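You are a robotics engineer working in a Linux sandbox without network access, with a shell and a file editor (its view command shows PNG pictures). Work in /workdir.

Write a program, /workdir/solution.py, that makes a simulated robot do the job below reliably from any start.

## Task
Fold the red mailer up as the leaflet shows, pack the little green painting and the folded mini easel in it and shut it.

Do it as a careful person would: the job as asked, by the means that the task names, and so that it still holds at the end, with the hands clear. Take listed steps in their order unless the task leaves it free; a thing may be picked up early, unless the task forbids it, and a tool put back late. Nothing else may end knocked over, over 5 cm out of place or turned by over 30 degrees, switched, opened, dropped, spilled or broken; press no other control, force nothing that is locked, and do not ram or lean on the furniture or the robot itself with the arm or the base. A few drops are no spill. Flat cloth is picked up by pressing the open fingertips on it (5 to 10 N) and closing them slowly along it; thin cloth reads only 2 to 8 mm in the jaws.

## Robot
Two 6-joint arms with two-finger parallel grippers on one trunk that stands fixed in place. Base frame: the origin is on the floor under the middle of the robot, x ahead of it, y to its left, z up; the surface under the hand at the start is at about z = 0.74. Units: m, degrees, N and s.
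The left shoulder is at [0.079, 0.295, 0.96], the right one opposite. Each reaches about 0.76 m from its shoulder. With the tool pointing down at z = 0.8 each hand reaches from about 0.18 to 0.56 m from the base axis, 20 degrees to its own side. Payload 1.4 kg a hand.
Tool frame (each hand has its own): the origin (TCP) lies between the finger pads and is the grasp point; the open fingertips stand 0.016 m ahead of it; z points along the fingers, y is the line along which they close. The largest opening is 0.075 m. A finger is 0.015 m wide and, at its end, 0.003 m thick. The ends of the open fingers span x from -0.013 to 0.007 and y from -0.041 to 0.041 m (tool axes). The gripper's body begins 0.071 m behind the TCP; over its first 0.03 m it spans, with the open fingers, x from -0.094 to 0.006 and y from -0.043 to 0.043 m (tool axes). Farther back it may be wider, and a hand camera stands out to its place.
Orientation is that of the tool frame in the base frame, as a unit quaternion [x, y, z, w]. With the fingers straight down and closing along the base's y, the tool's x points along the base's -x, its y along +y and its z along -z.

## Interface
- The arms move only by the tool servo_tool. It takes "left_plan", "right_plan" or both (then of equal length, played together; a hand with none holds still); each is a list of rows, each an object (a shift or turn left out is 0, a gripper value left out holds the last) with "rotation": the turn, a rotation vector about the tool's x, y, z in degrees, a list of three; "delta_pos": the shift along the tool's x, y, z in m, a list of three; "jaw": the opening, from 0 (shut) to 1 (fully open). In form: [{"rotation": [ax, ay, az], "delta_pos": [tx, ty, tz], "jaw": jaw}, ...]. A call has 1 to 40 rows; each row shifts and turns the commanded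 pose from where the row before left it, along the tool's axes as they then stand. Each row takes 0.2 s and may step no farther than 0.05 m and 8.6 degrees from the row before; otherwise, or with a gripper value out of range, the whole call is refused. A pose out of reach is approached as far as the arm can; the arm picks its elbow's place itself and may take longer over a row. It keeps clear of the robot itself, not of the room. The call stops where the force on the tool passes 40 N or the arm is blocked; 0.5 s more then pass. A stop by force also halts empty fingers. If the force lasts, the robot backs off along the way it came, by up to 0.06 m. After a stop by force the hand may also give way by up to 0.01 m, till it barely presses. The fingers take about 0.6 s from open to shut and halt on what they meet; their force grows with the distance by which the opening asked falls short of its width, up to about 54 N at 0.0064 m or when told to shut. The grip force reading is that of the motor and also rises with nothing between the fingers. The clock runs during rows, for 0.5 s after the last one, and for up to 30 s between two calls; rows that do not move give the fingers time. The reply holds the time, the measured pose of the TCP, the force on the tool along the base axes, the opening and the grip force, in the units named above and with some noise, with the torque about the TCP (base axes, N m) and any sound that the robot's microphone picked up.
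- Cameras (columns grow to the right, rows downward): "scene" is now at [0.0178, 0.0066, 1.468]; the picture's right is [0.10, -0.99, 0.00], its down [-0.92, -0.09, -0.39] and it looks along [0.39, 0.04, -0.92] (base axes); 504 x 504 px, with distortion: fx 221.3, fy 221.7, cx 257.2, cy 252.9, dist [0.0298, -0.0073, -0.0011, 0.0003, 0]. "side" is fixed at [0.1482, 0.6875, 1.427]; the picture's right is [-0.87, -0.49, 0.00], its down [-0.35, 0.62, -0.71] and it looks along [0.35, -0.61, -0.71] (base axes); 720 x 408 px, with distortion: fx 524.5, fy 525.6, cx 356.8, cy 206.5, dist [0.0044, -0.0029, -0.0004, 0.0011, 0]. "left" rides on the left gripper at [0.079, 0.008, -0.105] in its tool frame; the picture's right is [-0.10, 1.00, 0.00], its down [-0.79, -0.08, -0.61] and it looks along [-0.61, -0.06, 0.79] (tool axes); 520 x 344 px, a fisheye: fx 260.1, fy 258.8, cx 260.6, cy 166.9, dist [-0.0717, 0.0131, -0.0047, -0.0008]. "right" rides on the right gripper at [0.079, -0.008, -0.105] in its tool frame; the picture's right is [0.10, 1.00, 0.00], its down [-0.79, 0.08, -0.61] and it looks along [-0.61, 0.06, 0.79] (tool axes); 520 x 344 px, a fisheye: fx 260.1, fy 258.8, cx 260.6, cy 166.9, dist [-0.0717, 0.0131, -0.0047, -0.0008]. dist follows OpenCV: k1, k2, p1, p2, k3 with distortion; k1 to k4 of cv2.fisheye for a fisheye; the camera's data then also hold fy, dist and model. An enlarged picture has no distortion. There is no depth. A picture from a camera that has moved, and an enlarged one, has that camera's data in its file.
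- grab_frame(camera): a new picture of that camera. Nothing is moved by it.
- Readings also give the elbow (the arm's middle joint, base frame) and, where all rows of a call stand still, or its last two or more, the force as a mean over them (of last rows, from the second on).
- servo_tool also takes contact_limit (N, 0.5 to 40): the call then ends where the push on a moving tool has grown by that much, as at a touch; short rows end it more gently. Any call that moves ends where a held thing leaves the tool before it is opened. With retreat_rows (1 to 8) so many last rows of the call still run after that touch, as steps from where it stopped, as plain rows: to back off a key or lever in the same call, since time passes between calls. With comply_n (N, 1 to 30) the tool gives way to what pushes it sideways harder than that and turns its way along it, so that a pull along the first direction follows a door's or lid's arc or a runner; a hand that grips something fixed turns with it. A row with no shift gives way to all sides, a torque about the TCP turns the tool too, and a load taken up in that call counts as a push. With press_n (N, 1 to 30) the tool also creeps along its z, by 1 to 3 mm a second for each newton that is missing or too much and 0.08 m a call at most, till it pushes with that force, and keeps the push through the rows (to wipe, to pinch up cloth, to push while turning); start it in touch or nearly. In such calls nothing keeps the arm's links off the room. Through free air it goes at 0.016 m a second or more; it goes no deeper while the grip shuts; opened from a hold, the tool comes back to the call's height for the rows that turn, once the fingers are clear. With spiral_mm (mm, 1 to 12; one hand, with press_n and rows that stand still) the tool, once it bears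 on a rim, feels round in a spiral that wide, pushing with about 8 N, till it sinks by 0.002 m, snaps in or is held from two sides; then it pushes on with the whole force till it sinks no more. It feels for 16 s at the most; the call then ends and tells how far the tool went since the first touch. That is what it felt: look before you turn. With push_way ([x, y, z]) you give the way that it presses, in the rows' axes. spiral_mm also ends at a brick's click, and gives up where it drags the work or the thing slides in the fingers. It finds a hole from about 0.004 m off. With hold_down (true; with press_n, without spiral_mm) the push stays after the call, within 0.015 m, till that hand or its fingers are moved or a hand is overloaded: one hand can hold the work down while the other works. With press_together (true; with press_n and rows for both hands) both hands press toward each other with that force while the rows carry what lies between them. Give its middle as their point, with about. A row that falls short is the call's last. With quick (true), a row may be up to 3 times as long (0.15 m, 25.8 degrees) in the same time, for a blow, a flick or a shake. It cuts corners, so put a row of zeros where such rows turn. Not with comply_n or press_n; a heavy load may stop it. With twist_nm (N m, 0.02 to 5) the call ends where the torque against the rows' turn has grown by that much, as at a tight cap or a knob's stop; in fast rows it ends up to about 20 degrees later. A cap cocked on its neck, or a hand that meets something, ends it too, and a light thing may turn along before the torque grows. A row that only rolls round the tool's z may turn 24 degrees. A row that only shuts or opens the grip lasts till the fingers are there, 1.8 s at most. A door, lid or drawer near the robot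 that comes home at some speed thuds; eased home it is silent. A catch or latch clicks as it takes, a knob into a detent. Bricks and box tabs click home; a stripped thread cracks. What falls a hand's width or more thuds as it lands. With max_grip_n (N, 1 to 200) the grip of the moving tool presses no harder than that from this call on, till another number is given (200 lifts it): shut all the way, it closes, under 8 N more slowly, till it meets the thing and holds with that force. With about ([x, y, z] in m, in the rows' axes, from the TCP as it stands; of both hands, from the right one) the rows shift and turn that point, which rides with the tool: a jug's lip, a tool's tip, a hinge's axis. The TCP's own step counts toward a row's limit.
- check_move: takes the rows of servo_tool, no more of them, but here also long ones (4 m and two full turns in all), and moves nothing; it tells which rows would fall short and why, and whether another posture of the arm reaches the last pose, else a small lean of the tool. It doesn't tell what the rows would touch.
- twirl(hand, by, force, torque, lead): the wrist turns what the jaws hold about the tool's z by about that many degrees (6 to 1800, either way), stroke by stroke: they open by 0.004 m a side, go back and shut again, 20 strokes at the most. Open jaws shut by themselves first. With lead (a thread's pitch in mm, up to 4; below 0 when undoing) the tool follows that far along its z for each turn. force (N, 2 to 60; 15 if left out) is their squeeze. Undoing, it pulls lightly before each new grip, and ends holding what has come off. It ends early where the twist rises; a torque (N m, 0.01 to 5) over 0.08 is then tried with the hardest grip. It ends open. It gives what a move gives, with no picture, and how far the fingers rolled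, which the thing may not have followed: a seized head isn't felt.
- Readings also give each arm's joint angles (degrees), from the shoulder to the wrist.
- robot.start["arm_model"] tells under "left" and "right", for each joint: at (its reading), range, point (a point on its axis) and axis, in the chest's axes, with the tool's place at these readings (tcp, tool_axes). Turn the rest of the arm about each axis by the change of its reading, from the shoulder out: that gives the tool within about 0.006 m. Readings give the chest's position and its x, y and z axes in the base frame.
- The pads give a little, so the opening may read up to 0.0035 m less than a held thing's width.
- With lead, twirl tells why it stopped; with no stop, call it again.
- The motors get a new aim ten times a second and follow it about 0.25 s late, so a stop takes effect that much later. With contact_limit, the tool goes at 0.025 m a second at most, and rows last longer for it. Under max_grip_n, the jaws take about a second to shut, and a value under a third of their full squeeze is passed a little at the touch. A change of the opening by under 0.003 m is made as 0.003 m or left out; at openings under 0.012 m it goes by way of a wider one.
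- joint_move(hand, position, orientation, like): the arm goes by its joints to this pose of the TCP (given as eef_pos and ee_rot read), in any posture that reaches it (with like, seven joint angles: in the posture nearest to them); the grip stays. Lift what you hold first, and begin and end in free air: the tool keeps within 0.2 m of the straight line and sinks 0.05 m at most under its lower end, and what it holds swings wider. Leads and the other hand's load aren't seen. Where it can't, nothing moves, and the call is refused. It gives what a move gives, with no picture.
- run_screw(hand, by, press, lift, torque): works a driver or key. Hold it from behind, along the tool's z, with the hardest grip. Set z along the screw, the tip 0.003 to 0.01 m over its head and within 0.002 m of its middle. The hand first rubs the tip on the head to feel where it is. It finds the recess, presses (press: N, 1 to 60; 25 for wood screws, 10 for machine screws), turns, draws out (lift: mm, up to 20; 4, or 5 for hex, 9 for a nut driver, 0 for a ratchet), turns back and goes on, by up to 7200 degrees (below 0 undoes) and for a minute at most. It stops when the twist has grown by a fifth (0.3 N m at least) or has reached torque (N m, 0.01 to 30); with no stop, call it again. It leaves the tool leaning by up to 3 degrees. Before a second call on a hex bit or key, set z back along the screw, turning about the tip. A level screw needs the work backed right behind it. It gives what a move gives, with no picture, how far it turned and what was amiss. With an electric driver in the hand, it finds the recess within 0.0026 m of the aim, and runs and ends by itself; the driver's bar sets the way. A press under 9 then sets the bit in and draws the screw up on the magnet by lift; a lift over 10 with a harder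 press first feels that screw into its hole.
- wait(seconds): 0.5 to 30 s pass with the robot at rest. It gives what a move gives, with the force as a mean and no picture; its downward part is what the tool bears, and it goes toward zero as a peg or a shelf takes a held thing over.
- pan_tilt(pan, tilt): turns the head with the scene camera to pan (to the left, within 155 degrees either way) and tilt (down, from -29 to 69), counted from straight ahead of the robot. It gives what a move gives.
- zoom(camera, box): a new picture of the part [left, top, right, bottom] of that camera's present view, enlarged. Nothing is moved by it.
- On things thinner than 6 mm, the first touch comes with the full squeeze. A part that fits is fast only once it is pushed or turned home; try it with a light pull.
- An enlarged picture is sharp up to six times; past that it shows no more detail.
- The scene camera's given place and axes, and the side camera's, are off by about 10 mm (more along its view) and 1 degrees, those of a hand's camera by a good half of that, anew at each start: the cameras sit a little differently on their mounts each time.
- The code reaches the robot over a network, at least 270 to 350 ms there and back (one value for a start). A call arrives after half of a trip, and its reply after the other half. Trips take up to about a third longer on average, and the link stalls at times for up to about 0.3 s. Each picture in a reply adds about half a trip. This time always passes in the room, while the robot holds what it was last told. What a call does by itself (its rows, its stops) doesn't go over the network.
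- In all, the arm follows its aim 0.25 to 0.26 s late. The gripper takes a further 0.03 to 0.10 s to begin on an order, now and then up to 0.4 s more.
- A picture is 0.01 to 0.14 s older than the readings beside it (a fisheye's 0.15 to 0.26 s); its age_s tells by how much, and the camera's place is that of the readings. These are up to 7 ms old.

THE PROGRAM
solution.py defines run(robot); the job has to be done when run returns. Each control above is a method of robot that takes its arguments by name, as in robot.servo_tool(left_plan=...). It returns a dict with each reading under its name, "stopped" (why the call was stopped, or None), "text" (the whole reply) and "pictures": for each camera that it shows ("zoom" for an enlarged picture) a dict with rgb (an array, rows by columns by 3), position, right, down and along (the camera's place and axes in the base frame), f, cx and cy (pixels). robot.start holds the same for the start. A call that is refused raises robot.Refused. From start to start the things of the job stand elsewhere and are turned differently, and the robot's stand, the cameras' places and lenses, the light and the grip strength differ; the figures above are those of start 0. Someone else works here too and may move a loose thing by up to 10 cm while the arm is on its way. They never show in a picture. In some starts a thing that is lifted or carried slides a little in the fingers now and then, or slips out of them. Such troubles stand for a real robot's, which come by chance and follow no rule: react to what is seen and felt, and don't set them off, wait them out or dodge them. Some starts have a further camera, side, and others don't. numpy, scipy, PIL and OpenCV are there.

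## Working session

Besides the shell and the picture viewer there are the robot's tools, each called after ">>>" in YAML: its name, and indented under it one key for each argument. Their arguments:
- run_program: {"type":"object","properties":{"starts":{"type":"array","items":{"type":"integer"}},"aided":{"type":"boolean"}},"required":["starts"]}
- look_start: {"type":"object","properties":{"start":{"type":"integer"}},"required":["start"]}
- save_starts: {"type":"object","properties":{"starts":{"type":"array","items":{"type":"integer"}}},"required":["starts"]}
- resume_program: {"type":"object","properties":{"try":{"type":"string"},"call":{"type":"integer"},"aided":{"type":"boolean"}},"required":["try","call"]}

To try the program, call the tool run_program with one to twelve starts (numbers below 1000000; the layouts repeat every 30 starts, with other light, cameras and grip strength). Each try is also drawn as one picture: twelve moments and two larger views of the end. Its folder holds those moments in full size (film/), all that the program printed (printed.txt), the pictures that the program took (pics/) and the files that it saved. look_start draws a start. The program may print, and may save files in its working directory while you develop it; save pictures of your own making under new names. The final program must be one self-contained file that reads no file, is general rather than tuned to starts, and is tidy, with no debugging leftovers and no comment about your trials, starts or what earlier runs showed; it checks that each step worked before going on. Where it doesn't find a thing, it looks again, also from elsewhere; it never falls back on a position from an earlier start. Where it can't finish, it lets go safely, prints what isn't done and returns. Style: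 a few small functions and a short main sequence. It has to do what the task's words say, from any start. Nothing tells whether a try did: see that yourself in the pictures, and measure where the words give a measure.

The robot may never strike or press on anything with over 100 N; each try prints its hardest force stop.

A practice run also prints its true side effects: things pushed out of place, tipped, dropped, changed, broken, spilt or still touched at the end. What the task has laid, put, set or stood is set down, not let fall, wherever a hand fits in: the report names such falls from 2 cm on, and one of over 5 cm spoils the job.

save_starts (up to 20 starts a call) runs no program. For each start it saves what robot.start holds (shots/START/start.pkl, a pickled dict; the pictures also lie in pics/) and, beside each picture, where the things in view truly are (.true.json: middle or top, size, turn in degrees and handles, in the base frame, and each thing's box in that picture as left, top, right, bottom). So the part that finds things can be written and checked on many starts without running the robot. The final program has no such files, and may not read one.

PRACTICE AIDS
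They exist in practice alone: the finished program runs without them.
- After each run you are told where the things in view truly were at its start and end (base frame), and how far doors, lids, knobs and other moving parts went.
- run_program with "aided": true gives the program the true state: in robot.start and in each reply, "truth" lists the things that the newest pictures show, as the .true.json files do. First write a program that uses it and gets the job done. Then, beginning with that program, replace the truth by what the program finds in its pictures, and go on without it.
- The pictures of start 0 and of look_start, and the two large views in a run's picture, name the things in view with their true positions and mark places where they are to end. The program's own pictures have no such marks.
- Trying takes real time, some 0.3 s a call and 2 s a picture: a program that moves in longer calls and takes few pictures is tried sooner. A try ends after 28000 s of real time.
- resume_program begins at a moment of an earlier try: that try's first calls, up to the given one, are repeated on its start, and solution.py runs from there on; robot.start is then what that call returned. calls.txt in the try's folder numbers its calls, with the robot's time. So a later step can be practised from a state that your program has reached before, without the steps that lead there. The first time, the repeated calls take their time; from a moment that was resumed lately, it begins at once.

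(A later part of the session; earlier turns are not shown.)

```bash
cd /workdir; ls; ls src dev tmp; wc -l src/*.py dev/*.py; cat mk2 sv st last
```

```text
an1.py
an2.py
an3.py
an4.py
an5.py
an6.py
dev
geo.py
last
mk
mk2
mont.py
pics
px
pz
runs
shots
solution.py
src
st
start0
summ.py
sv
tmp
dev:
an_probe.py
an_probe2.py
an_probe3.py
base.py
cal0.py
chor.py
chor0.py
chor_054.py
e1.py
e2.py
e3.py
e4.py
e5.py
e6.py
e7.py
e8.py
e9.py
f1.py
f2.py
g1.py
harness.py
kin.py
log.py
mock.py
mont.py
rig0.py
rig1.py
sim.py
t1.py
v.py
vis0.py

src:
a_geo.py
b_arm.py
c_model.py
d_rig.py
e_cam.py
f_track.py
g_items.py
h_survey.py
i_goods.py
j_drag.py

tmp:
a.png
cal.pkl
k.py
k2.py
m0.png
m1.png
p.py
probe.pkl
q.py
q2.py
r.py
s2_126.0_0.337.pkl
s2_133.4_0.2695.pkl
s2_135.1_0.2705.pkl
s2_146.9_0.2505.pkl
s2_154.9_0.2597.pkl
s2_159.1_0.2765.pkl
s2_159.9_0.3368.pkl
s2_163.0_0.3363.pkl
s2_191.4_0.2507.pkl
s2_193.2_0.3272.pkl
s2_199.6_0.3369.pkl
s2_214.2_0.2598.pkl
s2_221.8_0.3258.pkl
s2_228.4_0.3374.pkl
s2_259.5_0.3385.pkl
s2_281.4_0.3857.pkl
s2_290.6_0.3342.pkl
s2_307.8_0.3804.pkl
s2_317.0_0.342.pkl
s2_317.8_0.3839.pkl
s2_327.0_0.3414.pkl
s2_340.2_0.3278.pkl
s2_340.5_0.3297.pkl
s2_345.6_0.3774.pkl
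s2_354.1_0.3859.pkl
s2_356.2_0.325.pkl
s2_356.2_0.3278.pkl
s2_356.2_0.3279.pkl
s2_369.2_0.3436.pkl
s2_369.2_0.3441.pkl
s2_381.5_0.367.pkl
s2_381.5_0.3676.pkl
s2_383.2_0.379.pkl
s2_389.4_0.3741.pkl
s2_389.6_0.3731.pkl
s2_390.0_0.3028.pkl
s2_392.5_0.3728.pkl
s2_398.1_0.372.pkl
s2_398.6_0.3414.pkl
s2_404.4_0.2582.pkl
s2_407.1_0.3705.pkl
s2_407.6_0.3721.pkl
s2_408.7_0.3418.pkl
s2_416.5_0.3692.pkl
s2_419.9_0.3723.pkl
s2_420.8_0.3785.pkl
s2_423.5_0.3674.pkl
s2_426.3_0.3042.pkl
s2_430.4_0.3728.pkl
s2_433.2_0.3675.pkl
s2_445.3_0.3678.pkl
s2_448.5_0.368.pkl
s2_453.4_0.3676.pkl
s2_458.8_0.3805.pkl
s2_477.9_0.3677.pkl
s2_483.2_0.3677.pkl
s2_488.7_0.3779.pkl
s2_493.3_0.3447.pkl
s2_496.8_0.3008.pkl
s2_499.7_0.3009.pkl
s2_511.4_0.3009.pkl
s2_514.4_0.3009.pkl
s2_521.7_0.3771.pkl
s2_532.2_0.4384.pkl
s2_535.1_0.3785.pkl
s2_539.1_0.4377.pkl
s2_553.3_0.4395.pkl
s2_557.1_0.3945.pkl
s2_560.7_0.412.pkl
s2_576.7_0.4347.pkl
s2_586.5_0.3483.pkl
s2_598.3_0.3675.pkl
s2_598.3_0.3739.pkl
s2_598.5_0.3646.pkl
s2_600.3_0.3578.pkl
s2_600.8_0.3617.pkl
s2_605.5_0.3679.pkl
s2_605.5_0.3738.pkl
s2_605.6_0.3647.pkl
s2_607.6_0.3576.pkl
s2_608.0_0.3615.pkl
s2_636.2_0.352.pkl
s2_644.0_0.3685.pkl
s2_644.5_0.3727.pkl
s2_646.6_0.3613.pkl
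s2_655.0_0.3488.pkl
s2_655.6_0.3454.pkl
s2_657.5_0.3517.pkl
s2_660.8_0.3519.pkl
s2_669.2_0.3588.pkl
s2_679.0_0.3476.pkl
s2_682.3_0.3477.pkl
s2_78.4_0.2708.pkl
s2_79.4_0.2696.pkl
s2_81.5_0.2707.pkl
s2_93.1_0.2702.pkl
s2_93.1_0.3354.pkl
s2_95.4_0.2706.pkl
s2_96.4_0.2721.pkl
s2_97.2_0.27.pkl
s2_97.6_0.2706.pkl
st_0.0_0.3586.pkl
st_100.0_0.4562.pkl
st_104.1_0.5459.pkl
st_107.0_0.3689.pkl
st_107.3_0.3307.pkl
st_117.5_0.4621.pkl
st_117.8_0.4616.pkl
st_123.3_0.3645.pkl
st_130.6_0.2978.pkl
st_146.2_0.2571.pkl
st_147.5_0.3065.pkl
st_357.4_0.3724.pkl
st_53.1_0.1151.pkl
st_58.0_0.3015.pkl
st_67.4_0.1146.pkl
st_71.9_0.3015.pkl
st_82.6_0.5516.pkl
st_95.6_0.3719.pkl
st_96.5_0.3286.pkl
st_96.7_0.2541.pkl
st_99.7_0.4698.pkl
steps.py
ticket0
ticket1
ticket2
x.py
y.py
z.py
    78 src/a_geo.py
   150 src/b_arm.py
    61 src/c_model.py
   101 src/d_rig.py
    49 src/e_cam.py
   177 src/f_track.py
    61 src/g_items.py
    83 src/h_survey.py
   100 src/i_goods.py
    69 src/j_drag.py
    31 dev/an_probe.py
    34 dev/an_probe2.py
    33 dev/an_probe3.py
    75 dev/base.py
    26 dev/cal0.py
   175 dev/chor.py
    55 dev/chor0.py
   178 dev/chor_054.py
    25 dev/e1.py
    30 dev/e2.py
    29 dev/e3.py
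    29 dev/e4.py
    24 dev/e5.py
    26 dev/e6.py
    33 dev/e7.py
    31 dev/e8.py
    22 dev/e9.py
     5 dev/f1.py
    20 dev/f2.py
    13 dev/g1.py
    70 dev/harness.py
    27 dev/kin.py
     8 dev/log.py
    11 dev/mock.py
    13 dev/mont.py
    34 dev/rig0.py
    81 dev/rig1.py
   145 dev/sim.py
     3 dev/t1.py
    34 dev/v.py
    40 dev/vis0.py
  2289 total
#!/bin/sh
cd /workdir; cat src/*.py dev/harness.py dev/chor.py "$@" > solution.py
#!/bin/sh
d=$(ls -d /workdir/runs/${1}* | tail -1); echo $d; cat $d/saved.txt | while read a n t; do echo -n "$n:$(grep " $t s wait" $d/calls.txt | cut -d' ' -f1) "; done; echo
#!/bin/sh
cd /workdir; echo "def STEPS(L,R): return [$1]" > tmp/steps.py; ./mk2 dev/f1.py tmp/steps.py
#!/bin/sh
# last N [cols] [width]
d=$(ls -d /workdir/runs/* | tail -1); python3 /workdir/dev/mont.py ${2:-3} ${3:-0} $(ls $d/pics/*.png | tail -$1); grep wait $d/calls.txt | tail -4
```

```bash
cd /workdir; cat src/a_geo.py src/b_arm.py src/c_model.py
```

```text
"""Fold the red mailer, pack the painting and the easel in it and shut it.

Lengths are in millimetres and angles in degrees. The mailer's own frame has its origin
under the middle of its base: u runs to its right wall, v to its lid and z up. Hand
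motions are written for the right hand in that frame and mirrored for the left one.
"""
from dataclasses import dataclass, replace

import cv2
import numpy as np
from scipy.optimize import least_squares
from scipy.spatial import ConvexHull
from scipy.spatial.transform import Rotation

UP = np.array([0.0, 0.0, 1.0])


class Failed(Exception):
    """A step could not be done."""


# ---------------------------------------------------------------- geometry

def unit(v):
    v = np.asarray(v, float)
    return v / np.linalg.norm(v, axis=-1, keepdims=True).clip(1e-12)


def cos(a):
    return np.cos(np.radians(a))


def sin(a):
    return np.sin(np.radians(a))


def wrap(a, period=360):
    return (a + period / 2) % period - period / 2


def spin(w):
    """Rotation matrix of a rotation vector in degrees."""
    return cv2.Rodrigues(np.radians(np.asarray(w, float)))[0]


def unspin(R):
    return Rotation.from_matrix(R).as_rotvec(degrees=True)


def pose(R=np.eye(3), p=(0, 0, 0)):
    T = np.eye(4)
    T[:3, :3], T[:3, 3] = R, p
    return T


def planar(x, y, yaw, z=0.0):
    return pose(spin(UP * yaw), (x, y, z))


def inverse(T):
    return pose(T[:3, :3].T, -T[:3, :3].T @ T[:3, 3])


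def apply(T, points):
    return np.asarray(points, float) @ T[:3, :3].T + T[:3, 3]


def axes(z, x):
    """Right-handed axes with this z, and x as near to the given one as it can be."""
    z, x = unit(z), np.asarray(x, float)
    x = unit(x - z * (x @ z))
    return np.stack([x, np.cross(z, x), z], 1)




def yaw_of(T):
    return np.degrees(np.arctan2(T[1, 0], T[0, 0]))
# ---------------------------------------------------------------- arms

JOINTS = [0, 1, 3, 4, 5, 6]
STIFFNESS = np.radians([450e3, 330e3, 330e3, 20e3, 18e3, 10e3])    # N mm per degree
FRICTION_LAG = np.array([0.0, 0.25, 0.25, 0.5, 0.5, 0.8])
TIP = np.array([0.0, 0.0, 16.0])
FULL_GAP = 75.0
STAND_EDGE = np.array([150.0, 790.0])


@dataclass
class Goal:
    """A place for the point between the fingertips, with the force that it is to exert."""
    at: np.ndarray
    R: np.ndarray
    push: np.ndarray
    gap: float

    def moved(self, T):
        return Goal(apply(T, self.at), T[:3, :3] @ self.R, T[:3, :3] @ self.push, self.gap)

    def raised(self, by):
        return replace(self, at=self.at + UP * by, push=np.zeros(3))

    def toward(self, other, t):
        R = self.R @ spin(t * unspin(self.R.T @ other.R))
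        return Goal(self.at + t * (other.at - self.at), R, self.push + t * (other.push - self.push),
                    self.gap + t * (other.gap - self.gap))


def goal(at, z=(0, 0, -1), x=(0, -1, 0), push=(0, 0, 0), gap=0.0, point=(0, 0, 0)):
    """Fingers along z, camera toward x, and `point` (tool axes, from the tips) at `at`."""
    R = axes(z, x)
    return Goal(np.asarray(at, float) - R @ np.asarray(point, float), R, np.asarray(push, float), gap)


class Arm:
    """Kinematics of one arm, and what is known of the errors in its readings."""

    def __init__(self, name, start):
        model = start["arm_model"][name]
        chest = pose(np.array(start["chest axes"]).T, np.array(start["chest position"]) * 1000)
        self.name, self.side = name, 1 if name == "right" else -1
        self.zero = np.array(model["at"])[JOINTS]
        self.limits = np.array(model["range"])[JOINTS].T
        self.points = apply(chest, np.array(model["point"])[JOINTS] * 1000)
        self.axes = unit(np.array(model["axis"])[JOINTS]) @ chest[:3, :3].T
        tool = Rotation.from_matrix(np.array(model["tool_axes"]).T).as_matrix()
        self.tool = chest @ pose(tool, np.array(model["tcp"]) * 1000)
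        self.offsets, self.shift, self.lag = np.zeros(6), np.zeros(3), np.zeros(6)
        self.read(start)
        self.anchor()
        self.mount = inverse(self.reading) @ View(start["pictures"][name]).pose

    def bearing(self, point):
        x, y = point[:2] - self.points[0][:2]
        return np.degrees(np.arctan2(y, x))

    def chain(self, q):
        """Tool pose, joint axes and joint points at the joint angles q."""
        R, p, joint_axes, joint_points = np.eye(3), np.zeros(3), [], []
        for axis, point, angle in zip(self.axes, self.points, q - self.zero):
            joint_axes.append(R @ axis)
            joint_points.append(R @ point + p)
            turn = spin(axis * angle)
            p, R = p + R @ (point - turn @ point), R @ turn
        return pose(R, p) @ self.tool, np.array(joint_axes), np.array(joint_points)

    def solve(self, target, q):
        """Joint angles for a tool pose, from the guess q, and whether they reach it."""
        for _ in range(40):
            T, joint_axes, joint_points = self.chain(q)
            miss = np.r_[target[:3, 3] - T[:3, 3], 3 * unspin(target[:3, :3] @ T[:3, :3].T)]
            if np.abs(miss).max() < 0.03:
                break
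            J = np.vstack([np.radians(np.cross(joint_axes, T[:3, 3] - joint_points)).T, 3 * joint_axes.T])
            step = np.linalg.solve(J.T @ J + 0.003 * np.eye(6), J.T @ miss)
            q = np.clip(q + step * min(1, 20 / np.abs(step).max()), *self.limits)
        return q, np.linalg.norm(miss) < 1

    def posture(self, g, guess=(0, 40, 100, 45, 90, 0)):
        """True joint angles that put the fingers at a goal in the base frame."""
        return self.solve(pose(g.R, g.at - g.R @ TIP - self.shift), np.array(guess, float))

    def reaches(self, *goals):
        """Whether the arm gets there with its elbow bent and its camera clear of the robot's stand."""
        for q, reached in map(self.posture, goals):
            clearance = np.linalg.norm(((self.chain(q)[0] @ self.mount)[[0, 2], 3] - STAND_EDGE).clip(0))
            if not reached or np.abs(q - self.limits).min() < 5 or q[2] < 37 or clearance < 65:
                return False
        return True

    def read(self, reply):
        R = Rotation.from_quat(reply[self.name + "_ee_rot"]).as_matrix()
        self.reading = pose(R, np.array(reply[self.name + "_eef_pos"]) * 1000)
        self.q = self.solve(self.reading, np.array(reply[self.name + "_joint angles"])[JOINTS])[0]
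        self.gap = reply[self.name + "_finger_gap"] * 1000
        self.force = np.array(reply[self.name + "_force"])

    def true_pose(self, q=None):
        return pose(p=self.shift) @ self.chain((self.q if q is None else q) + self.offsets)[0]

    def anchor(self):
        """Take the measured pose as the commanded one, as the robot does after a stop."""
        T = self.true_pose()
        self.command, self.aimed, self.adrift = self.reading, self.q + self.offsets, True
        self.goal = Goal(apply(T, TIP), T[:3, :3], np.zeros(3), min(max(self.gap, 0), FULL_GAP))

    def row(self, g):
        """The servo row to a nearby goal, allowing for the joints' give and friction."""
        q, reached = self.posture(g, self.aimed)
        if not reached:
            raise Failed(f"the {self.name} hand cannot reach {g.at.round()}")
        T, joint_axes, joint_points = self.chain(q)
        torque = np.cross(joint_axes, apply(T, TIP) - joint_points) @ g.push
        self.lag = np.clip(self.lag + 2 * (q - self.aimed), -FRICTION_LAG, FRICTION_LAG)
        sent = np.clip(q + torque / STIFFNESS + self.lag - self.offsets, self.limits[0] + 0.5, self.limits[1] - 0.5)
        command = self.chain(sent)[0]
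        step = inverse(self.command) @ command
        self.command, self.aimed, self.goal = command, q, g
        return {"delta_pos": (step[:3, 3] / 1000).tolist(), "rotation": unspin(step[:3, :3]).tolist(),
                "jaw": float(np.clip(g.gap / FULL_GAP, 0, 1))}

    def detour(self, first, last):
        """Goals from one to another through free air, with the wrist turning the way that it can."""
        start = self.posture(first, self.aimed)[0]
        end, reached = self.posture(last)
        if not reached:
            raise Failed(f"the {self.name} hand cannot reach {last.at.round()}")
        goals = []
        for t in np.linspace(0, 1, 9)[1:-1]:
            q = start + t * (end - start)
            T = pose(p=self.shift) @ self.chain(q)[0]
            g = replace(first.toward(last, t), R=T[:3, :3])
            T = pose(p=self.shift) @ self.chain(np.clip(self.posture(g, q)[0], *(self.limits + [[2], [-2]])))[0]
            goals.append(replace(g, at=apply(T, TIP), R=T[:3, :3]))
        return goals + [last]

    def path(self, goals, pace):
        """Goals no farther apart than `pace` along straight lines through the given ones."""
        path, last = [], self.goal
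        for g in goals:
            turn = np.linalg.norm(unspin(last.R.T @ g.R))
            length = np.linalg.norm(g.at - last.at) + 1.5 * np.linalg.norm(g.push - last.push)
            n = int(max(length / pace, turn / min(5.5, pace / 2), abs(g.gap - last.gap) / min(20, 2 * pace))) + 1
            path += [last.toward(g, (i + 1) / n) for i in range(n)]
            last = g
        return path


# ---------------------------------------------------------------- the mailer

CARD = 2.8
BLANK_MIDDLE = np.array([0.0, 54.0, 0.0])
GYRATION = 145.0


@dataclass
class Panel:
    """A flat part of the blank: its outline, and the crease that joins it to its parent."""
    parent: str
    pivot: tuple
    outward: tuple
    outline: np.ndarray


def blank_panels():
    def both_halves(half):
        half = np.array(half, float)
        return np.vstack([half, half[::-1] * [-1, 1]])

    ear = np.array([(85, 59.5), (134, 59.5), (137, 63), (137, 98), (112, 112), (85, 113.5)])
    wing = np.array([(77.5, 117), (92, 122), (106, 134), (117, 148), (127, 165), (127, 201), (77.5, 218)])
    flap = [(72.5, 225), (72.5, 256), (70.8, 264.4), (66.1, 271.6), (58.9, 276.3), (50.5, 278)]
    panels = {
        "base": Panel("", (0, 0), (0, 0), both_halves([(88.2, -56.5), (88.2, 56.5)])),
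        "front": Panel("base", (0, -56.5), (0, -1), both_halves([(4, -105.8), (9, -110), (10.5, -115.5), (85, -115.5), (85, -56.5)])),
        "back": Panel("base", (0, 56.5), (0, 1), both_halves([(85, 56.5), (85, 115.7)])),
        "lid": Panel("back", (0, 115.7), (0, 1), both_halves([(77.5, 115.7), (77.5, 225)])),
        "flap": Panel("lid", (0, 225), (0, 1), both_halves(flap)),
    }
    for side, s in (("right", 1), ("left", -1)):
        for name, parent, crease, outline in (
                ("front ear", "front", 85, ear[::-1] * [1, -1]),
                ("back ear", "back", 85, ear),
                ("wing", "lid", 77.5, wing),
                ("outer", "base", 88.2, [(88.2, -57.3), (147.2, -57.3), (147.2, 57.3), (88.2, 57.3)]),
                ("top", side + " outer", 147.2, [(147.2, -53.5), (154, -53.5), (154, 53.5), (147.2, 53.5)]),
                ("inner", side + " top", 154, [(154, -53.5), (210.5, -50.5), (210.5, 50.5), (154, 53.5)])):
            panels[f"{side} {name}"] = Panel(parent, (s * crease, 0), (s, 0), (np.array(outline) * [s, 1])[::s])
    return panels


PANELS = blank_panels()
CREASES = list(PANELS)[1:]


def hinged(pivot, outward, angle):
    R, pivot = spin(np.array([outward[1], -outward[0], 0]) * angle), np.array([*pivot, CARD / 2])
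    return pose(R, pivot - R @ pivot)


def folded(angles):
    """For each panel, the transform from the flat blank to its place at these crease angles.

    The angle of the base tells how far the whole has rocked over onto its back wall."""
    places = {"base": hinged(PANELS["back"].pivot, (0, -1), angles.get("base", 0))}
    for name in CREASES:
        panel = PANELS[name]
        places[name] = places[panel.parent] @ hinged(panel.pivot, panel.outward, angles[name])
    return places
```

```bash
cd /workdir; cat src/d_rig.py src/e_cam.py
```

```text
# ---------------------------------------------------------------- moving

def mirrored(g, side):
    flip = np.array([side, 1, 1])
    return Goal(g.at * flip, g.R * flip[:, None] * [1, side, 1], g.push * flip, g.gap)


class Rig:
    """The robot, and what is known of the mailer: its frame `box` and its crease angles."""

    def __init__(self, robot):
        self.robot = robot
        self.right, self.left = self.arms = [Arm(name, robot.start) for name in ("right", "left")]
        self.box, self.angles = np.eye(4), dict.fromkeys(CREASES, 0.0)
        self.head, self.correction, self.tints = robot.start["pictures"]["scene"], np.eye(4), {}
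        self.heard = ""

    def other(self, arm):
        return self.left if arm is self.right else self.right

    def take(self, reply):
        for arm in self.arms:
            arm.read(reply)
        self.heard += reply["text"]
        return reply

    def play(self, plans, pace, rest=0, **options):
        """Take the arms through their goals (base frame) together."""
        paths = {arm: arm.path(goals, pace) for arm, goals in plans.items()}
        length = max(map(len, paths.values())) + rest
        for first in range(0, length, 40):
            before = {arm: vars(arm).copy() for arm in paths}
            try:
                rows = {arm.name + "_plan": [arm.row(path[min(i, len(path) - 1)])
                                             for i in range(first, min(first + 40, length))]
                        for arm, path in paths.items()}
                reply = self.take(self.robot.servo_tool(**rows, **options))
            except (Failed, self.robot.Refused) as error:
                for arm, state in before.items():
                    vars(arm).update(state)
                raise Failed(str(error)) from error
            if reply["stopped"] or "out of reach" in reply["text"]:
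                for arm in self.arms if reply["stopped"] else paths:
                    arm.anchor()
                raise Failed(reply["stopped"] or "a move fell short")

    def grip(self, arm, gap, force=200):
        """Move the jaws alone, and return the opening that they come to."""
        self.take(self.robot.servo_tool(**{arm.name + "_plan": [{"jaw": gap / FULL_GAP}]}, max_grip_n=force))
        arm.goal = replace(arm.goal, gap=gap)
        return arm.gap

    def placed(self, arm, goals):
        return [mirrored(g, arm.side).moved(self.box) for g in goals]

    def go(self, arm, *goals, pace=10, **options):
        return self.play({arm: self.placed(arm, goals)}, pace, **options)

    def both(self, plans, pace=10, **options):
        return self.play({arm: self.placed(arm, goals) for arm, goals in plans.items()}, pace, **options)

    def travel(self, ends):
        self.fly({arm: self.placed(arm, [g])[0] for arm, g in ends.items()})

    def fly(self, ends, rest=0):
        """Take the arms through free air to these goals (base frame)."""
        self.play({arm: arm.detour(arm.goal, g) for arm, g in ends.items()}, 40, rest)
        for arm in ends:
            if arm.adrift:
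                self.reset(arm)

    def reset(self, arm):
        """Send the commanded pose outright, since rows only say how it changes."""
        self.take(self.robot.joint_move(
            hand=arm.name, position=(arm.command[:3, 3] / 1000).tolist(), like=np.insert(arm.q, 2, 0).tolist(),
            orientation=Rotation.from_matrix(arm.command[:3, :3]).as_quat().tolist()))
        arm.adrift = False

    def aim(self, arm):
        """The arm's present goal, in the terms that `go` takes."""
        return mirrored(arm.goal.moved(inverse(self.box)), arm.side)

    def tip(self, arm, point=(0, 0, 0)):
        """Where the fingertips are measured to be, in the terms that `go` takes."""
        point = TIP + np.multiply(point, [1, arm.side, 1])
        return apply(inverse(self.box) @ arm.true_pose(), point) * [arm.side, 1, 1]

    def picture(self, camera):
        return self.robot.grab_frame(camera=camera)["pictures"][camera]

    def overhead(self, centre, half):
        """An enlarged view from the head of a square of the table."""
        corners = View(self.head, self.correction).pixels(level_grid(centre, half, half)).reshape(-1, 2)
        corners = corners.clip(0, self.head["rgb"].shape[1::-1])
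        reply = self.robot.zoom(camera="scene", box=[*corners.min(0).tolist(), *corners.max(0).tolist()])
        return View(reply["pictures"]["zoom"], self.correction)

    def hand_view(self, arm):
        view = View(self.picture(arm.name))
        view.pose = arm.true_pose() @ arm.mount
        return view


# ---------------------------------------------------------------- pictures

TABLE = 740.0


class View:
    """A picture, with the lens and the pose of the camera that took it."""

    def __init__(self, picture, correction=np.eye(4)):
        self.lens, self.rgb = picture, picture["rgb"].astype(np.float32)
        R = Rotation.from_matrix(np.array([picture[k] for k in ("right", "down", "along")]).T).as_matrix()
        self.pose = correction @ pose(R, np.array(picture["position"]) * 1000)

    def pixels(self, points, camera=None):
        local = apply(inverse(self.pose if camera is None else camera), points)
        x, y = np.moveaxis(local[..., :2] / local[..., 2:].clip(1), -1, 0)
        r2, k = x * x + y * y + 1e-12, self.lens.get("dist", [0] * 5)
        if self.lens.get("model") == "fisheye":
            angle = np.arctan(np.sqrt(r2))
            gain = angle * np.polyval([*k[::-1], 1], angle ** 2) / np.sqrt(r2)
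        else:
            gain = np.polyval([k[1], k[0], 1], r2.clip(0, 3))
        f = self.lens["f"]
        return np.stack([x * gain * f + self.lens["cx"], y * gain * self.lens.get("fy", f) + self.lens["cy"]], -1)

    def colours(self, pixels):
        """The colours at an array of pixels; black outside the picture."""
        return cv2.remap(self.rgb, pixels.astype(np.float32), None, cv2.INTER_LINEAR)

    def plan(self, grid):
        return self.colours(self.pixels(grid))

    def shadow(self, points):
        """The outline of the part of the table that a convex body hides from the camera."""
        eye = self.pose[:3, 3]
        rays = points - eye
        return cv2.convexHull(np.float32(eye + rays * (TABLE - eye[2]) / rays[:, 2:])[:, :2].copy())[:, 0]


def level_grid(centre, half, step, height=0.0):
    """Points of a level square: rows along the base's x, columns along its y."""
    x, y = np.mgrid[-half:half + step:step, -half:half + step:step]
    return np.stack([x + centre[0], y + centre[1], 0 * x + TABLE + height], -1)


def redness(rgb):
    return (rgb[..., 0] - rgb[..., 1]) / (rgb[..., 0] + rgb[..., 1] + 10)
```

```bash
cd /workdir; cat src/f_track.py src/g_items.py src/h_survey.py
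```

```text
# ---------------------------------------------------------------- seeing the mailer

def panel_sides(panel):
    return zip(panel.outline, np.roll(panel.outline, -1, 0))


def rim_samples():
    """Points along all panels' outlines: panel number, place, outward normal, whether cut."""
    rows = []
    for number, (name, panel) in enumerate(PANELS.items()):
        creases = [PANELS[n] for n in CREASES if name in (n, PANELS[n].parent)]
        for a, b in panel_sides(panel):
            along = unit(b - a)
            outward = np.array([along[1], -along[0]])
            cut = all(np.abs((np.array([a, b]) - c.pivot) @ c.outward).max() > 0.1 for c in creases)
            rows += [(number, (*(a + s * along + outward * (not cut)), CARD / 2), (*outward, 0), cut)
                     for s in np.arange(3, np.linalg.norm(b - a) - 2.5, 4)]
    return [np.array(column) for column in zip(*rows)]


def panel_fences():
    """Half-planes that bound each panel, padded to one length."""
    fences = np.tile([0.0, 0.0, -1.0], (len(PANELS), 12, 1))
    for fence, panel in zip(fences, PANELS.values()):
        sides = ConvexHull(panel.outline).equations
        fence[:len(sides)] = sides
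    return fences


RIM_PANEL, RIM_AT, RIM_OUTWARD, RIM_CUT = rim_samples()
FENCES = panel_fences()


def panel_poses(box, angles):
    return box @ np.array(list(folded(angles).values()))


def carried(poses, points):
    return np.einsum("nij,nj->ni", poses[:, :3, :3], points) + poses[:, :3, 3]


def first_hit(poses, eye, points, skip):
    """How far short of each point the ray from the eye first meets a panel; -inf for none."""
    rays, lengths = unit(points - eye), np.linalg.norm(points - eye, axis=1)
    short = np.full(len(points), -np.inf)
    for number, (T, fence) in enumerate(zip(poses, FENCES)):
        origin, heading = apply(inverse(T), eye), rays @ T[:3, :3]
        distance = -origin[2] / (heading[:, 2] + 1e-9)
        crossing = origin[:2] + distance[:, None] * heading[:, :2]
        hit = (crossing @ fence[:, :2].T + fence[:, 2] < 0).all(1) & (skip != number) & (distance > 0)
        short[hit] = np.maximum(short, lengths - distance)[hit]
    return short


def find_edges(view, poses, reach):
    """Match the rim points at which red should end with such edges, `reach` pixels around.

    Gives a function from panel poses and camera pose to the misses, and the number sought."""
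    eye, T = view.pose[:3, 3], poses[RIM_PANEL]
    sight, outward = unit(eye - carried(T, RIM_AT)), carried(T, RIM_OUTWARD) - T[:, :3, 3]
    facing = np.sum(sight * T[:, :3, 2], 1)
    local = RIM_AT + np.sign(facing)[:, None] * UP * CARD / 2
    points = carried(T, local)
    beyond = points + 4 * unit(np.cross(sight, np.cross(outward, T[:, :3, 2]))) * np.sign(facing)[:, None]
    shows = np.isinf(first_hit(poses, eye, beyond, RIM_PANEL)) | RIM_CUT & (np.sum(sight * outward, 1) > 0.45)
    at = view.pixels(points)
    seen = shows & (first_hit(poses, eye, points, RIM_PANEL) < 1)
    seen &= ((at > 5) & (at < np.array(view.rgb.shape[1::-1]) - 6)).all(1)
    if not seen.any():
        return lambda *_: np.zeros(0), 0
    tangent = unit(view.pixels(points + np.cross(outward, T[:, :3, 2])) - at)
    normal = tangent[:, ::-1] * [1, -1]
    normal *= np.sign(np.sum(normal * (view.pixels(beyond) - at), 1))[:, None]
    offset, found = red_ends(view, at[seen], normal[seen], reach)
    keep = np.flatnonzero(seen)[found]
    edge = at[keep] + normal[keep] * offset[found, None]

    def misses(poses, camera=None):
        return np.sum((view.pixels(carried(poses[RIM_PANEL[keep]], local[keep]), camera) - edge) * normal[keep], 1)

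    return misses, seen.sum()


def red_ends(view, at, normal, reach):
    """How far along each normal red gives way to something lighter, and whether it does."""
    steps = np.arange(-reach - 2.5, reach + 2.6, 0.5)
    rgb = view.colours(at[:, None] + normal[:, None] * steps[:, None])
    red, rows = redness(rgb), np.arange(len(at))[:, None]
    fall = (red[:, 2:-8] - red[:, 8:-2]) * (red[:, :-10] > 0.25) * (rgb[:, 8:-2, 1] > 1.1 * rgb[:, 2:-8, 1])
    best = np.argmax(fall * (1 - 0.4 * np.abs(steps[5:-5]) / reach), 1)[:, None]
    window = best + np.arange(11)
    slope = np.clip(-np.diff((rgb[..., 0] - rgb[..., 1])[rows, window]), 1e-3, None) ** 2
    return np.sum(slope * (steps[window[:, 1:]] - 0.25), 1) / slope.sum(1), fall[rows, best][:, 0] > 0.13


def nudge(x):
    return pose(spin(x[3:6]), x[:3])


def support(view, box, angles, within=1.5):
    """How many rim points are seen where they should be, and how many were sought."""
    poses = panel_poses(box, angles)
    misses, sought = find_edges(view, poses, within + 1)
    return np.sum(1 / (1 + (misses(poses) / within) ** 4)), sought


def fit_camera(view, box, angles):
    """Correct the pose of the view's camera by a mailer whose place is given."""
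    poses = panel_poses(box, angles)
    for reach in (24, 16, 8, 4, 2):
        misses = find_edges(view, poses, reach)[0]
        fit = least_squares(lambda x: np.r_[misses(poses, view.pose @ nudge(x)), x[:3] / 30, x[3:] / 5],
                            np.zeros(6), loss="cauchy", f_scale=reach / 4)
        view.pose = view.pose @ nudge(fit.x)


def fit_mailer(view, box, angles, reaches, slack):
    """Refine the box's pose, and the angles that have a slack (in degrees)."""
    start = box, dict(angles)

    def state(x):
        turned = {name: start[1][name] + change for name, change in zip(slack, x[3:])}
        return start[0] @ planar(*x[:3]), {**start[1], **turned}

    x, spread = np.zeros(3 + len(slack)), np.r_[60, 60, 30, list(slack.values())]
    for reach in reaches:
        misses = find_edges(view, panel_poses(*state(x)), reach)[0]

        def residuals(x):
            miss = misses(panel_poses(*state(x)))
            return np.r_[miss / np.hypot(reach / 3, miss), x / spread]

        x = least_squares(residuals, x, method="lm", ftol=1e-3).x
    return state(x)


def scan_crease(view, box, angles, name, tried):
    """The angle of one crease that the picture bears out best."""
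    def merit(angle):
        found, sought = support(view, box, {**angles, name: angle}, 2.5)
        return found - 0.3 * sought

    return max(tried, key=merit)


def best_match(evidence, grid, shape, yaws, rim=0):
    """The score, place and yaw at which polygons, given by shape(yaw), cover the most evidence.

    With a rim (mm), evidence that close around them counts against the place."""
    step, best = grid[1, 0, 0] - grid[0, 0, 0], (-np.inf,)
    for yaw in yaws:
        polygons = [p[:, 1::-1] / step for p in shape(yaw)]
        half = int(max(np.abs(p).max() for p in polygons) + rim / step) + 2
        mask = np.zeros((2 * half + 1,) * 2, np.float32)
        for p in polygons:
            cv2.fillPoly(mask, [np.int32((p + half) * 16)], 1, shift=4)
        around = cv2.dilate(mask, cv2.getStructuringElement(cv2.MORPH_ELLIPSE, (2 * int(rim / step) + 1,) * 2)) - mask
        score = cv2.filter2D(evidence, -1, (mask - around / 2) / mask.sum(), borderType=cv2.BORDER_CONSTANT)
        if score.max() > best[0]:
            best = score.max(), grid[np.unravel_index(score.argmax(), score.shape)], yaw
    return best


def search_mailer(view, near, angles, yaws):
    """A rough pose for the mailer, from where the picture is red."""
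    grid = level_grid(near, 520, 4)
    rgb = view.plan(grid)
    evidence = np.where(redness(rgb) > 0.27, 1, np.where(rgb[..., 1] > 90, -1, -0.2)).astype(np.float32)

    def shadow(yaw):
        for T, panel in zip(panel_poses(planar(*near[:2], yaw, TABLE), angles), PANELS.values()):
            yield view.shadow(apply(T, np.insert(panel.outline, 2, CARD / 2, 1))) - near[:2]

    score, place, yaw = best_match(evidence, grid, shadow, yaws)
    return planar(*place[:2], yaw, TABLE), score


# ---------------------------------------------------------------- seeing the table and the goods

def tint(rgb):
    """Logarithms of red over green and of green over blue: a colour cast only shifts them."""
    return -np.diff(np.log(rgb + 8))


def table_tint(view, box):
    """The tint of the green table around the flat blank."""
    rgb = view.plan(level_grid(apply(box, BLANK_MIDDLE), 230, 4))
    tints = tint(rgb[(redness(rgb) < 0.15) & (rgb[..., 1] > 80)])
    return np.median(tints[tints @ [1, -1] <= np.percentile(tints @ [1, -1], 60)], 0)


def ramp(x, none, full):
    return np.clip((x - none) / (full - none), 0, 1)


def lime(red, yellow):
    return ramp(yellow, 0.08, 0.35) * ramp(red, 0.36, 0.26)


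def wood(red, yellow):
    return ramp(yellow, 0.02, 0.14) * ramp(red, 0.15, 0.3) * ramp(red, 0.85, 0.65) * ramp(yellow - red, 0.35, 0.15)


def bar(a, b, width, bottom, top):
    """The corners of a level bar from a to b."""
    side = unit(np.subtract(b, a))[::-1] * [width / 2, -width / 2]
    return np.array([(*(end + s * side), z) for end in (a, b) for s in (1, -1) for z in (bottom, top)])


@dataclass
class Item:
    """A thing to pack. Its length lies along its own x; it is gripped across its middle."""
    name: str
    colour: callable
    bars: list
    width: float
    berth: float

    def find(self, view, table, centre, half):
        """Its pose on the table within a square, or None."""
        def shadows(yaw):
            return [view.shadow(apply(planar(*centre[:2], yaw, TABLE), b)) - centre[:2] for b in self.bars]

        for half in (half, 110):
            grid = level_grid(centre, half, max(1, half / 150))
            rgb = view.plan(grid)
            evidence = self.colour(*np.moveaxis(tint(rgb) - table, -1, 0)) * ramp(rgb[..., 1], 40, 70)
            score, centre, yaw = best_match(evidence.astype(np.float32), grid, shadows, range(0, 360, 4), rim=7)
        self.score = score
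        return planar(*centre[:2], yaw, TABLE) if score > 0.33 else None


PAINTING = Item("painting", lime, [bar((-37.5, 0), (37.5, 0), 52, 0, 17)], 52, 30)
EASEL = Item("easel", wood, [bar((-45, 17.5), (45, 8), 7, 0, 9), bar((-45, -17.5), (45, -8), 7, 0, 9),
                             bar((-42, 0), (42, 0), 7, 0, 9), bar((-23, -24), (-23, 24), 7, 9, 18),
                             bar((23, -14), (23, 14), 7, 9, 15)], 32, -34)


# ---------------------------------------------------------------- taking stock

FINGER_ENDS = np.array([[5.2, -38.5, 15.5], [5.2, 38.5, 15.5]])
VIEWPOINTS = [goal(at, z, x, gap=FULL_GAP) for at, z, x in (
    ((150, 40, 140), (-1.6, 0, -1), (1, 0, 0)), ((0, -30, 125), (-0.3, 0.3, -1), (1, 0.6, 0)),
    ((20, 0, 125), (0, 0.1, -1), (1, -0.3, 0)), ((40, 70, 120), (0, 0.2, -1), (0.5, -1, 0)),
    ((0, 80, 120), (-0.5, 0.3, -1), (0, -1, 0)), ((20, 0, 120), (0, 0.75, -1), (0, -1, 0)),
    ((70, 0, 125), (0, 0, -1), (0, -1, 0)), ((60, 40, 120), (-0.5, 0, -1), (-1, -1, 0)))]
WORK_PLACE = planar(400, 10, -91, TABLE)


def park(rig, *arms):
    rig.fly({arm: goal((270, -380 * arm.side, 960), x=(-1, 0, 0), gap=FULL_GAP) for arm in arms})


def find_blank(rig):
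    """Find the flat blank, and learn from it how the head's camera is off."""
    park(rig, *rig.arms)
    for pan, tilt in ((-5, 62), (25, 55), (-30, 55)):
        rig.robot.pan_tilt(pan=pan, tilt=tilt)
        rig.head = rig.picture("scene")
        box, score = search_mailer(View(rig.head), WORK_PLACE[:3, 3], rig.angles, range(0, 360, 4))
        if score > 0.5:
            view = rig.overhead(apply(box, BLANK_MIDDLE), 260)
            rig.box, given = fit_mailer(view, box, rig.angles, (16, 8), {})[0], view.pose
            fit_camera(view, rig.box, rig.angles)
            rig.correction, rig.tints["scene"] = view.pose @ inverse(given), table_tint(view, rig.box)
            return
    raise Failed("the mailer is nowhere to be seen")


def find_finger_ends(views, mount):
    """Pixels of the open fingers' ends: the tips of what is dark in all of a hand's views."""
    light = np.median([view.rgb.max(2) for view in views], 0)
    for end in FINGER_ENDS:
        at, behind = views[0].pixels([end, end - (4, 0, 20)], mount)
        grid = np.moveaxis(np.mgrid[-40:40:0.25, -40:40:0.25], 0, -1) + at
        patch = cv2.remap(light, grid.astype(np.float32), None, cv2.INTER_LINEAR)
        _, labels, stats, _ = cv2.connectedComponentsWithStats(np.uint8(patch < np.percentile(patch, [2, 60]).mean()))
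        dark = grid[labels == 1 + stats[1:, cv2.CC_STAT_AREA].argmax()]
        ahead = dark @ unit(at - behind)
        yield dark[ahead > ahead.max() - 1.5].mean(0)


def calibrate(rig, arm):
    """Learn the errors of an arm's readings and of its camera's mount from views of the blank."""
    shoulder, usual, middle = arm.points[0], apply(WORK_PLACE, BLANK_MIDDLE), apply(rig.box, BLANK_MIDDLE)
    frame = pose(p=shoulder) @ planar(0, 0, arm.bearing(middle) - arm.bearing(usual)) @ pose(p=-shoulder) @ WORK_PLACE
    views, shots = [], []
    for g in VIEWPOINTS:
        rig.fly({arm: mirrored(g, arm.side).moved(frame)}, rest=2)
        views.append(rig.hand_view(arm))
        fit_camera(views[-1], rig.box, rig.angles)
        found, sought = support(views[-1], rig.box, rig.angles, 1)

        if found > max(80, 0.45 * sought):
            shots.append((arm.q, views[-1]))
    park(rig, arm)
    if len(shots) < 3:
        raise Failed(f"the {arm.name} hand's camera does not make out the mailer")
    ends, mount = np.array(list(find_finger_ends(views, arm.mount))), arm.mount

    def residuals(x):
        arm.mount, arm.offsets, arm.shift = mount @ nudge(x[:6]), x[6:12], x[12:]
        misses = [inverse(arm.true_pose(q)) @ view.pose @ inverse(arm.mount) for q, view in shots]
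        return np.concatenate([np.r_[apply(miss, TIP) - TIP, 4 * unspin(miss[:3, :3])] for miss in misses] + [
            (views[0].pixels(FINGER_ENDS, arm.mount) - ends).ravel(), x / [7, 7, 12, 1, 1, 1, 1, 1, 1, 3, 3, 3, 15, 15, 4]])

    fit = least_squares(residuals, np.zeros(15))
    residuals(fit.x)
    log('cal', len(shots), fit.x[6:], fit.fun[:-19].std())
    rig.tints[arm.name] = np.median([table_tint(view, rig.box) for _, view in shots], 0)
    arm.anchor()
    rig.reset(arm)


def look(rig, lost=False):
    """Find the mailer anew."""
    view = rig.overhead(apply(rig.box, BLANK_MIDDLE), 380)
    box = search_mailer(view, rig.box[:3, 3], rig.angles, yaw_of(rig.box) + np.arange(-72, 73, 4))[0]
    rig.box = fit_mailer(view, box, rig.angles, (12, 6, 3), {})[0]
```

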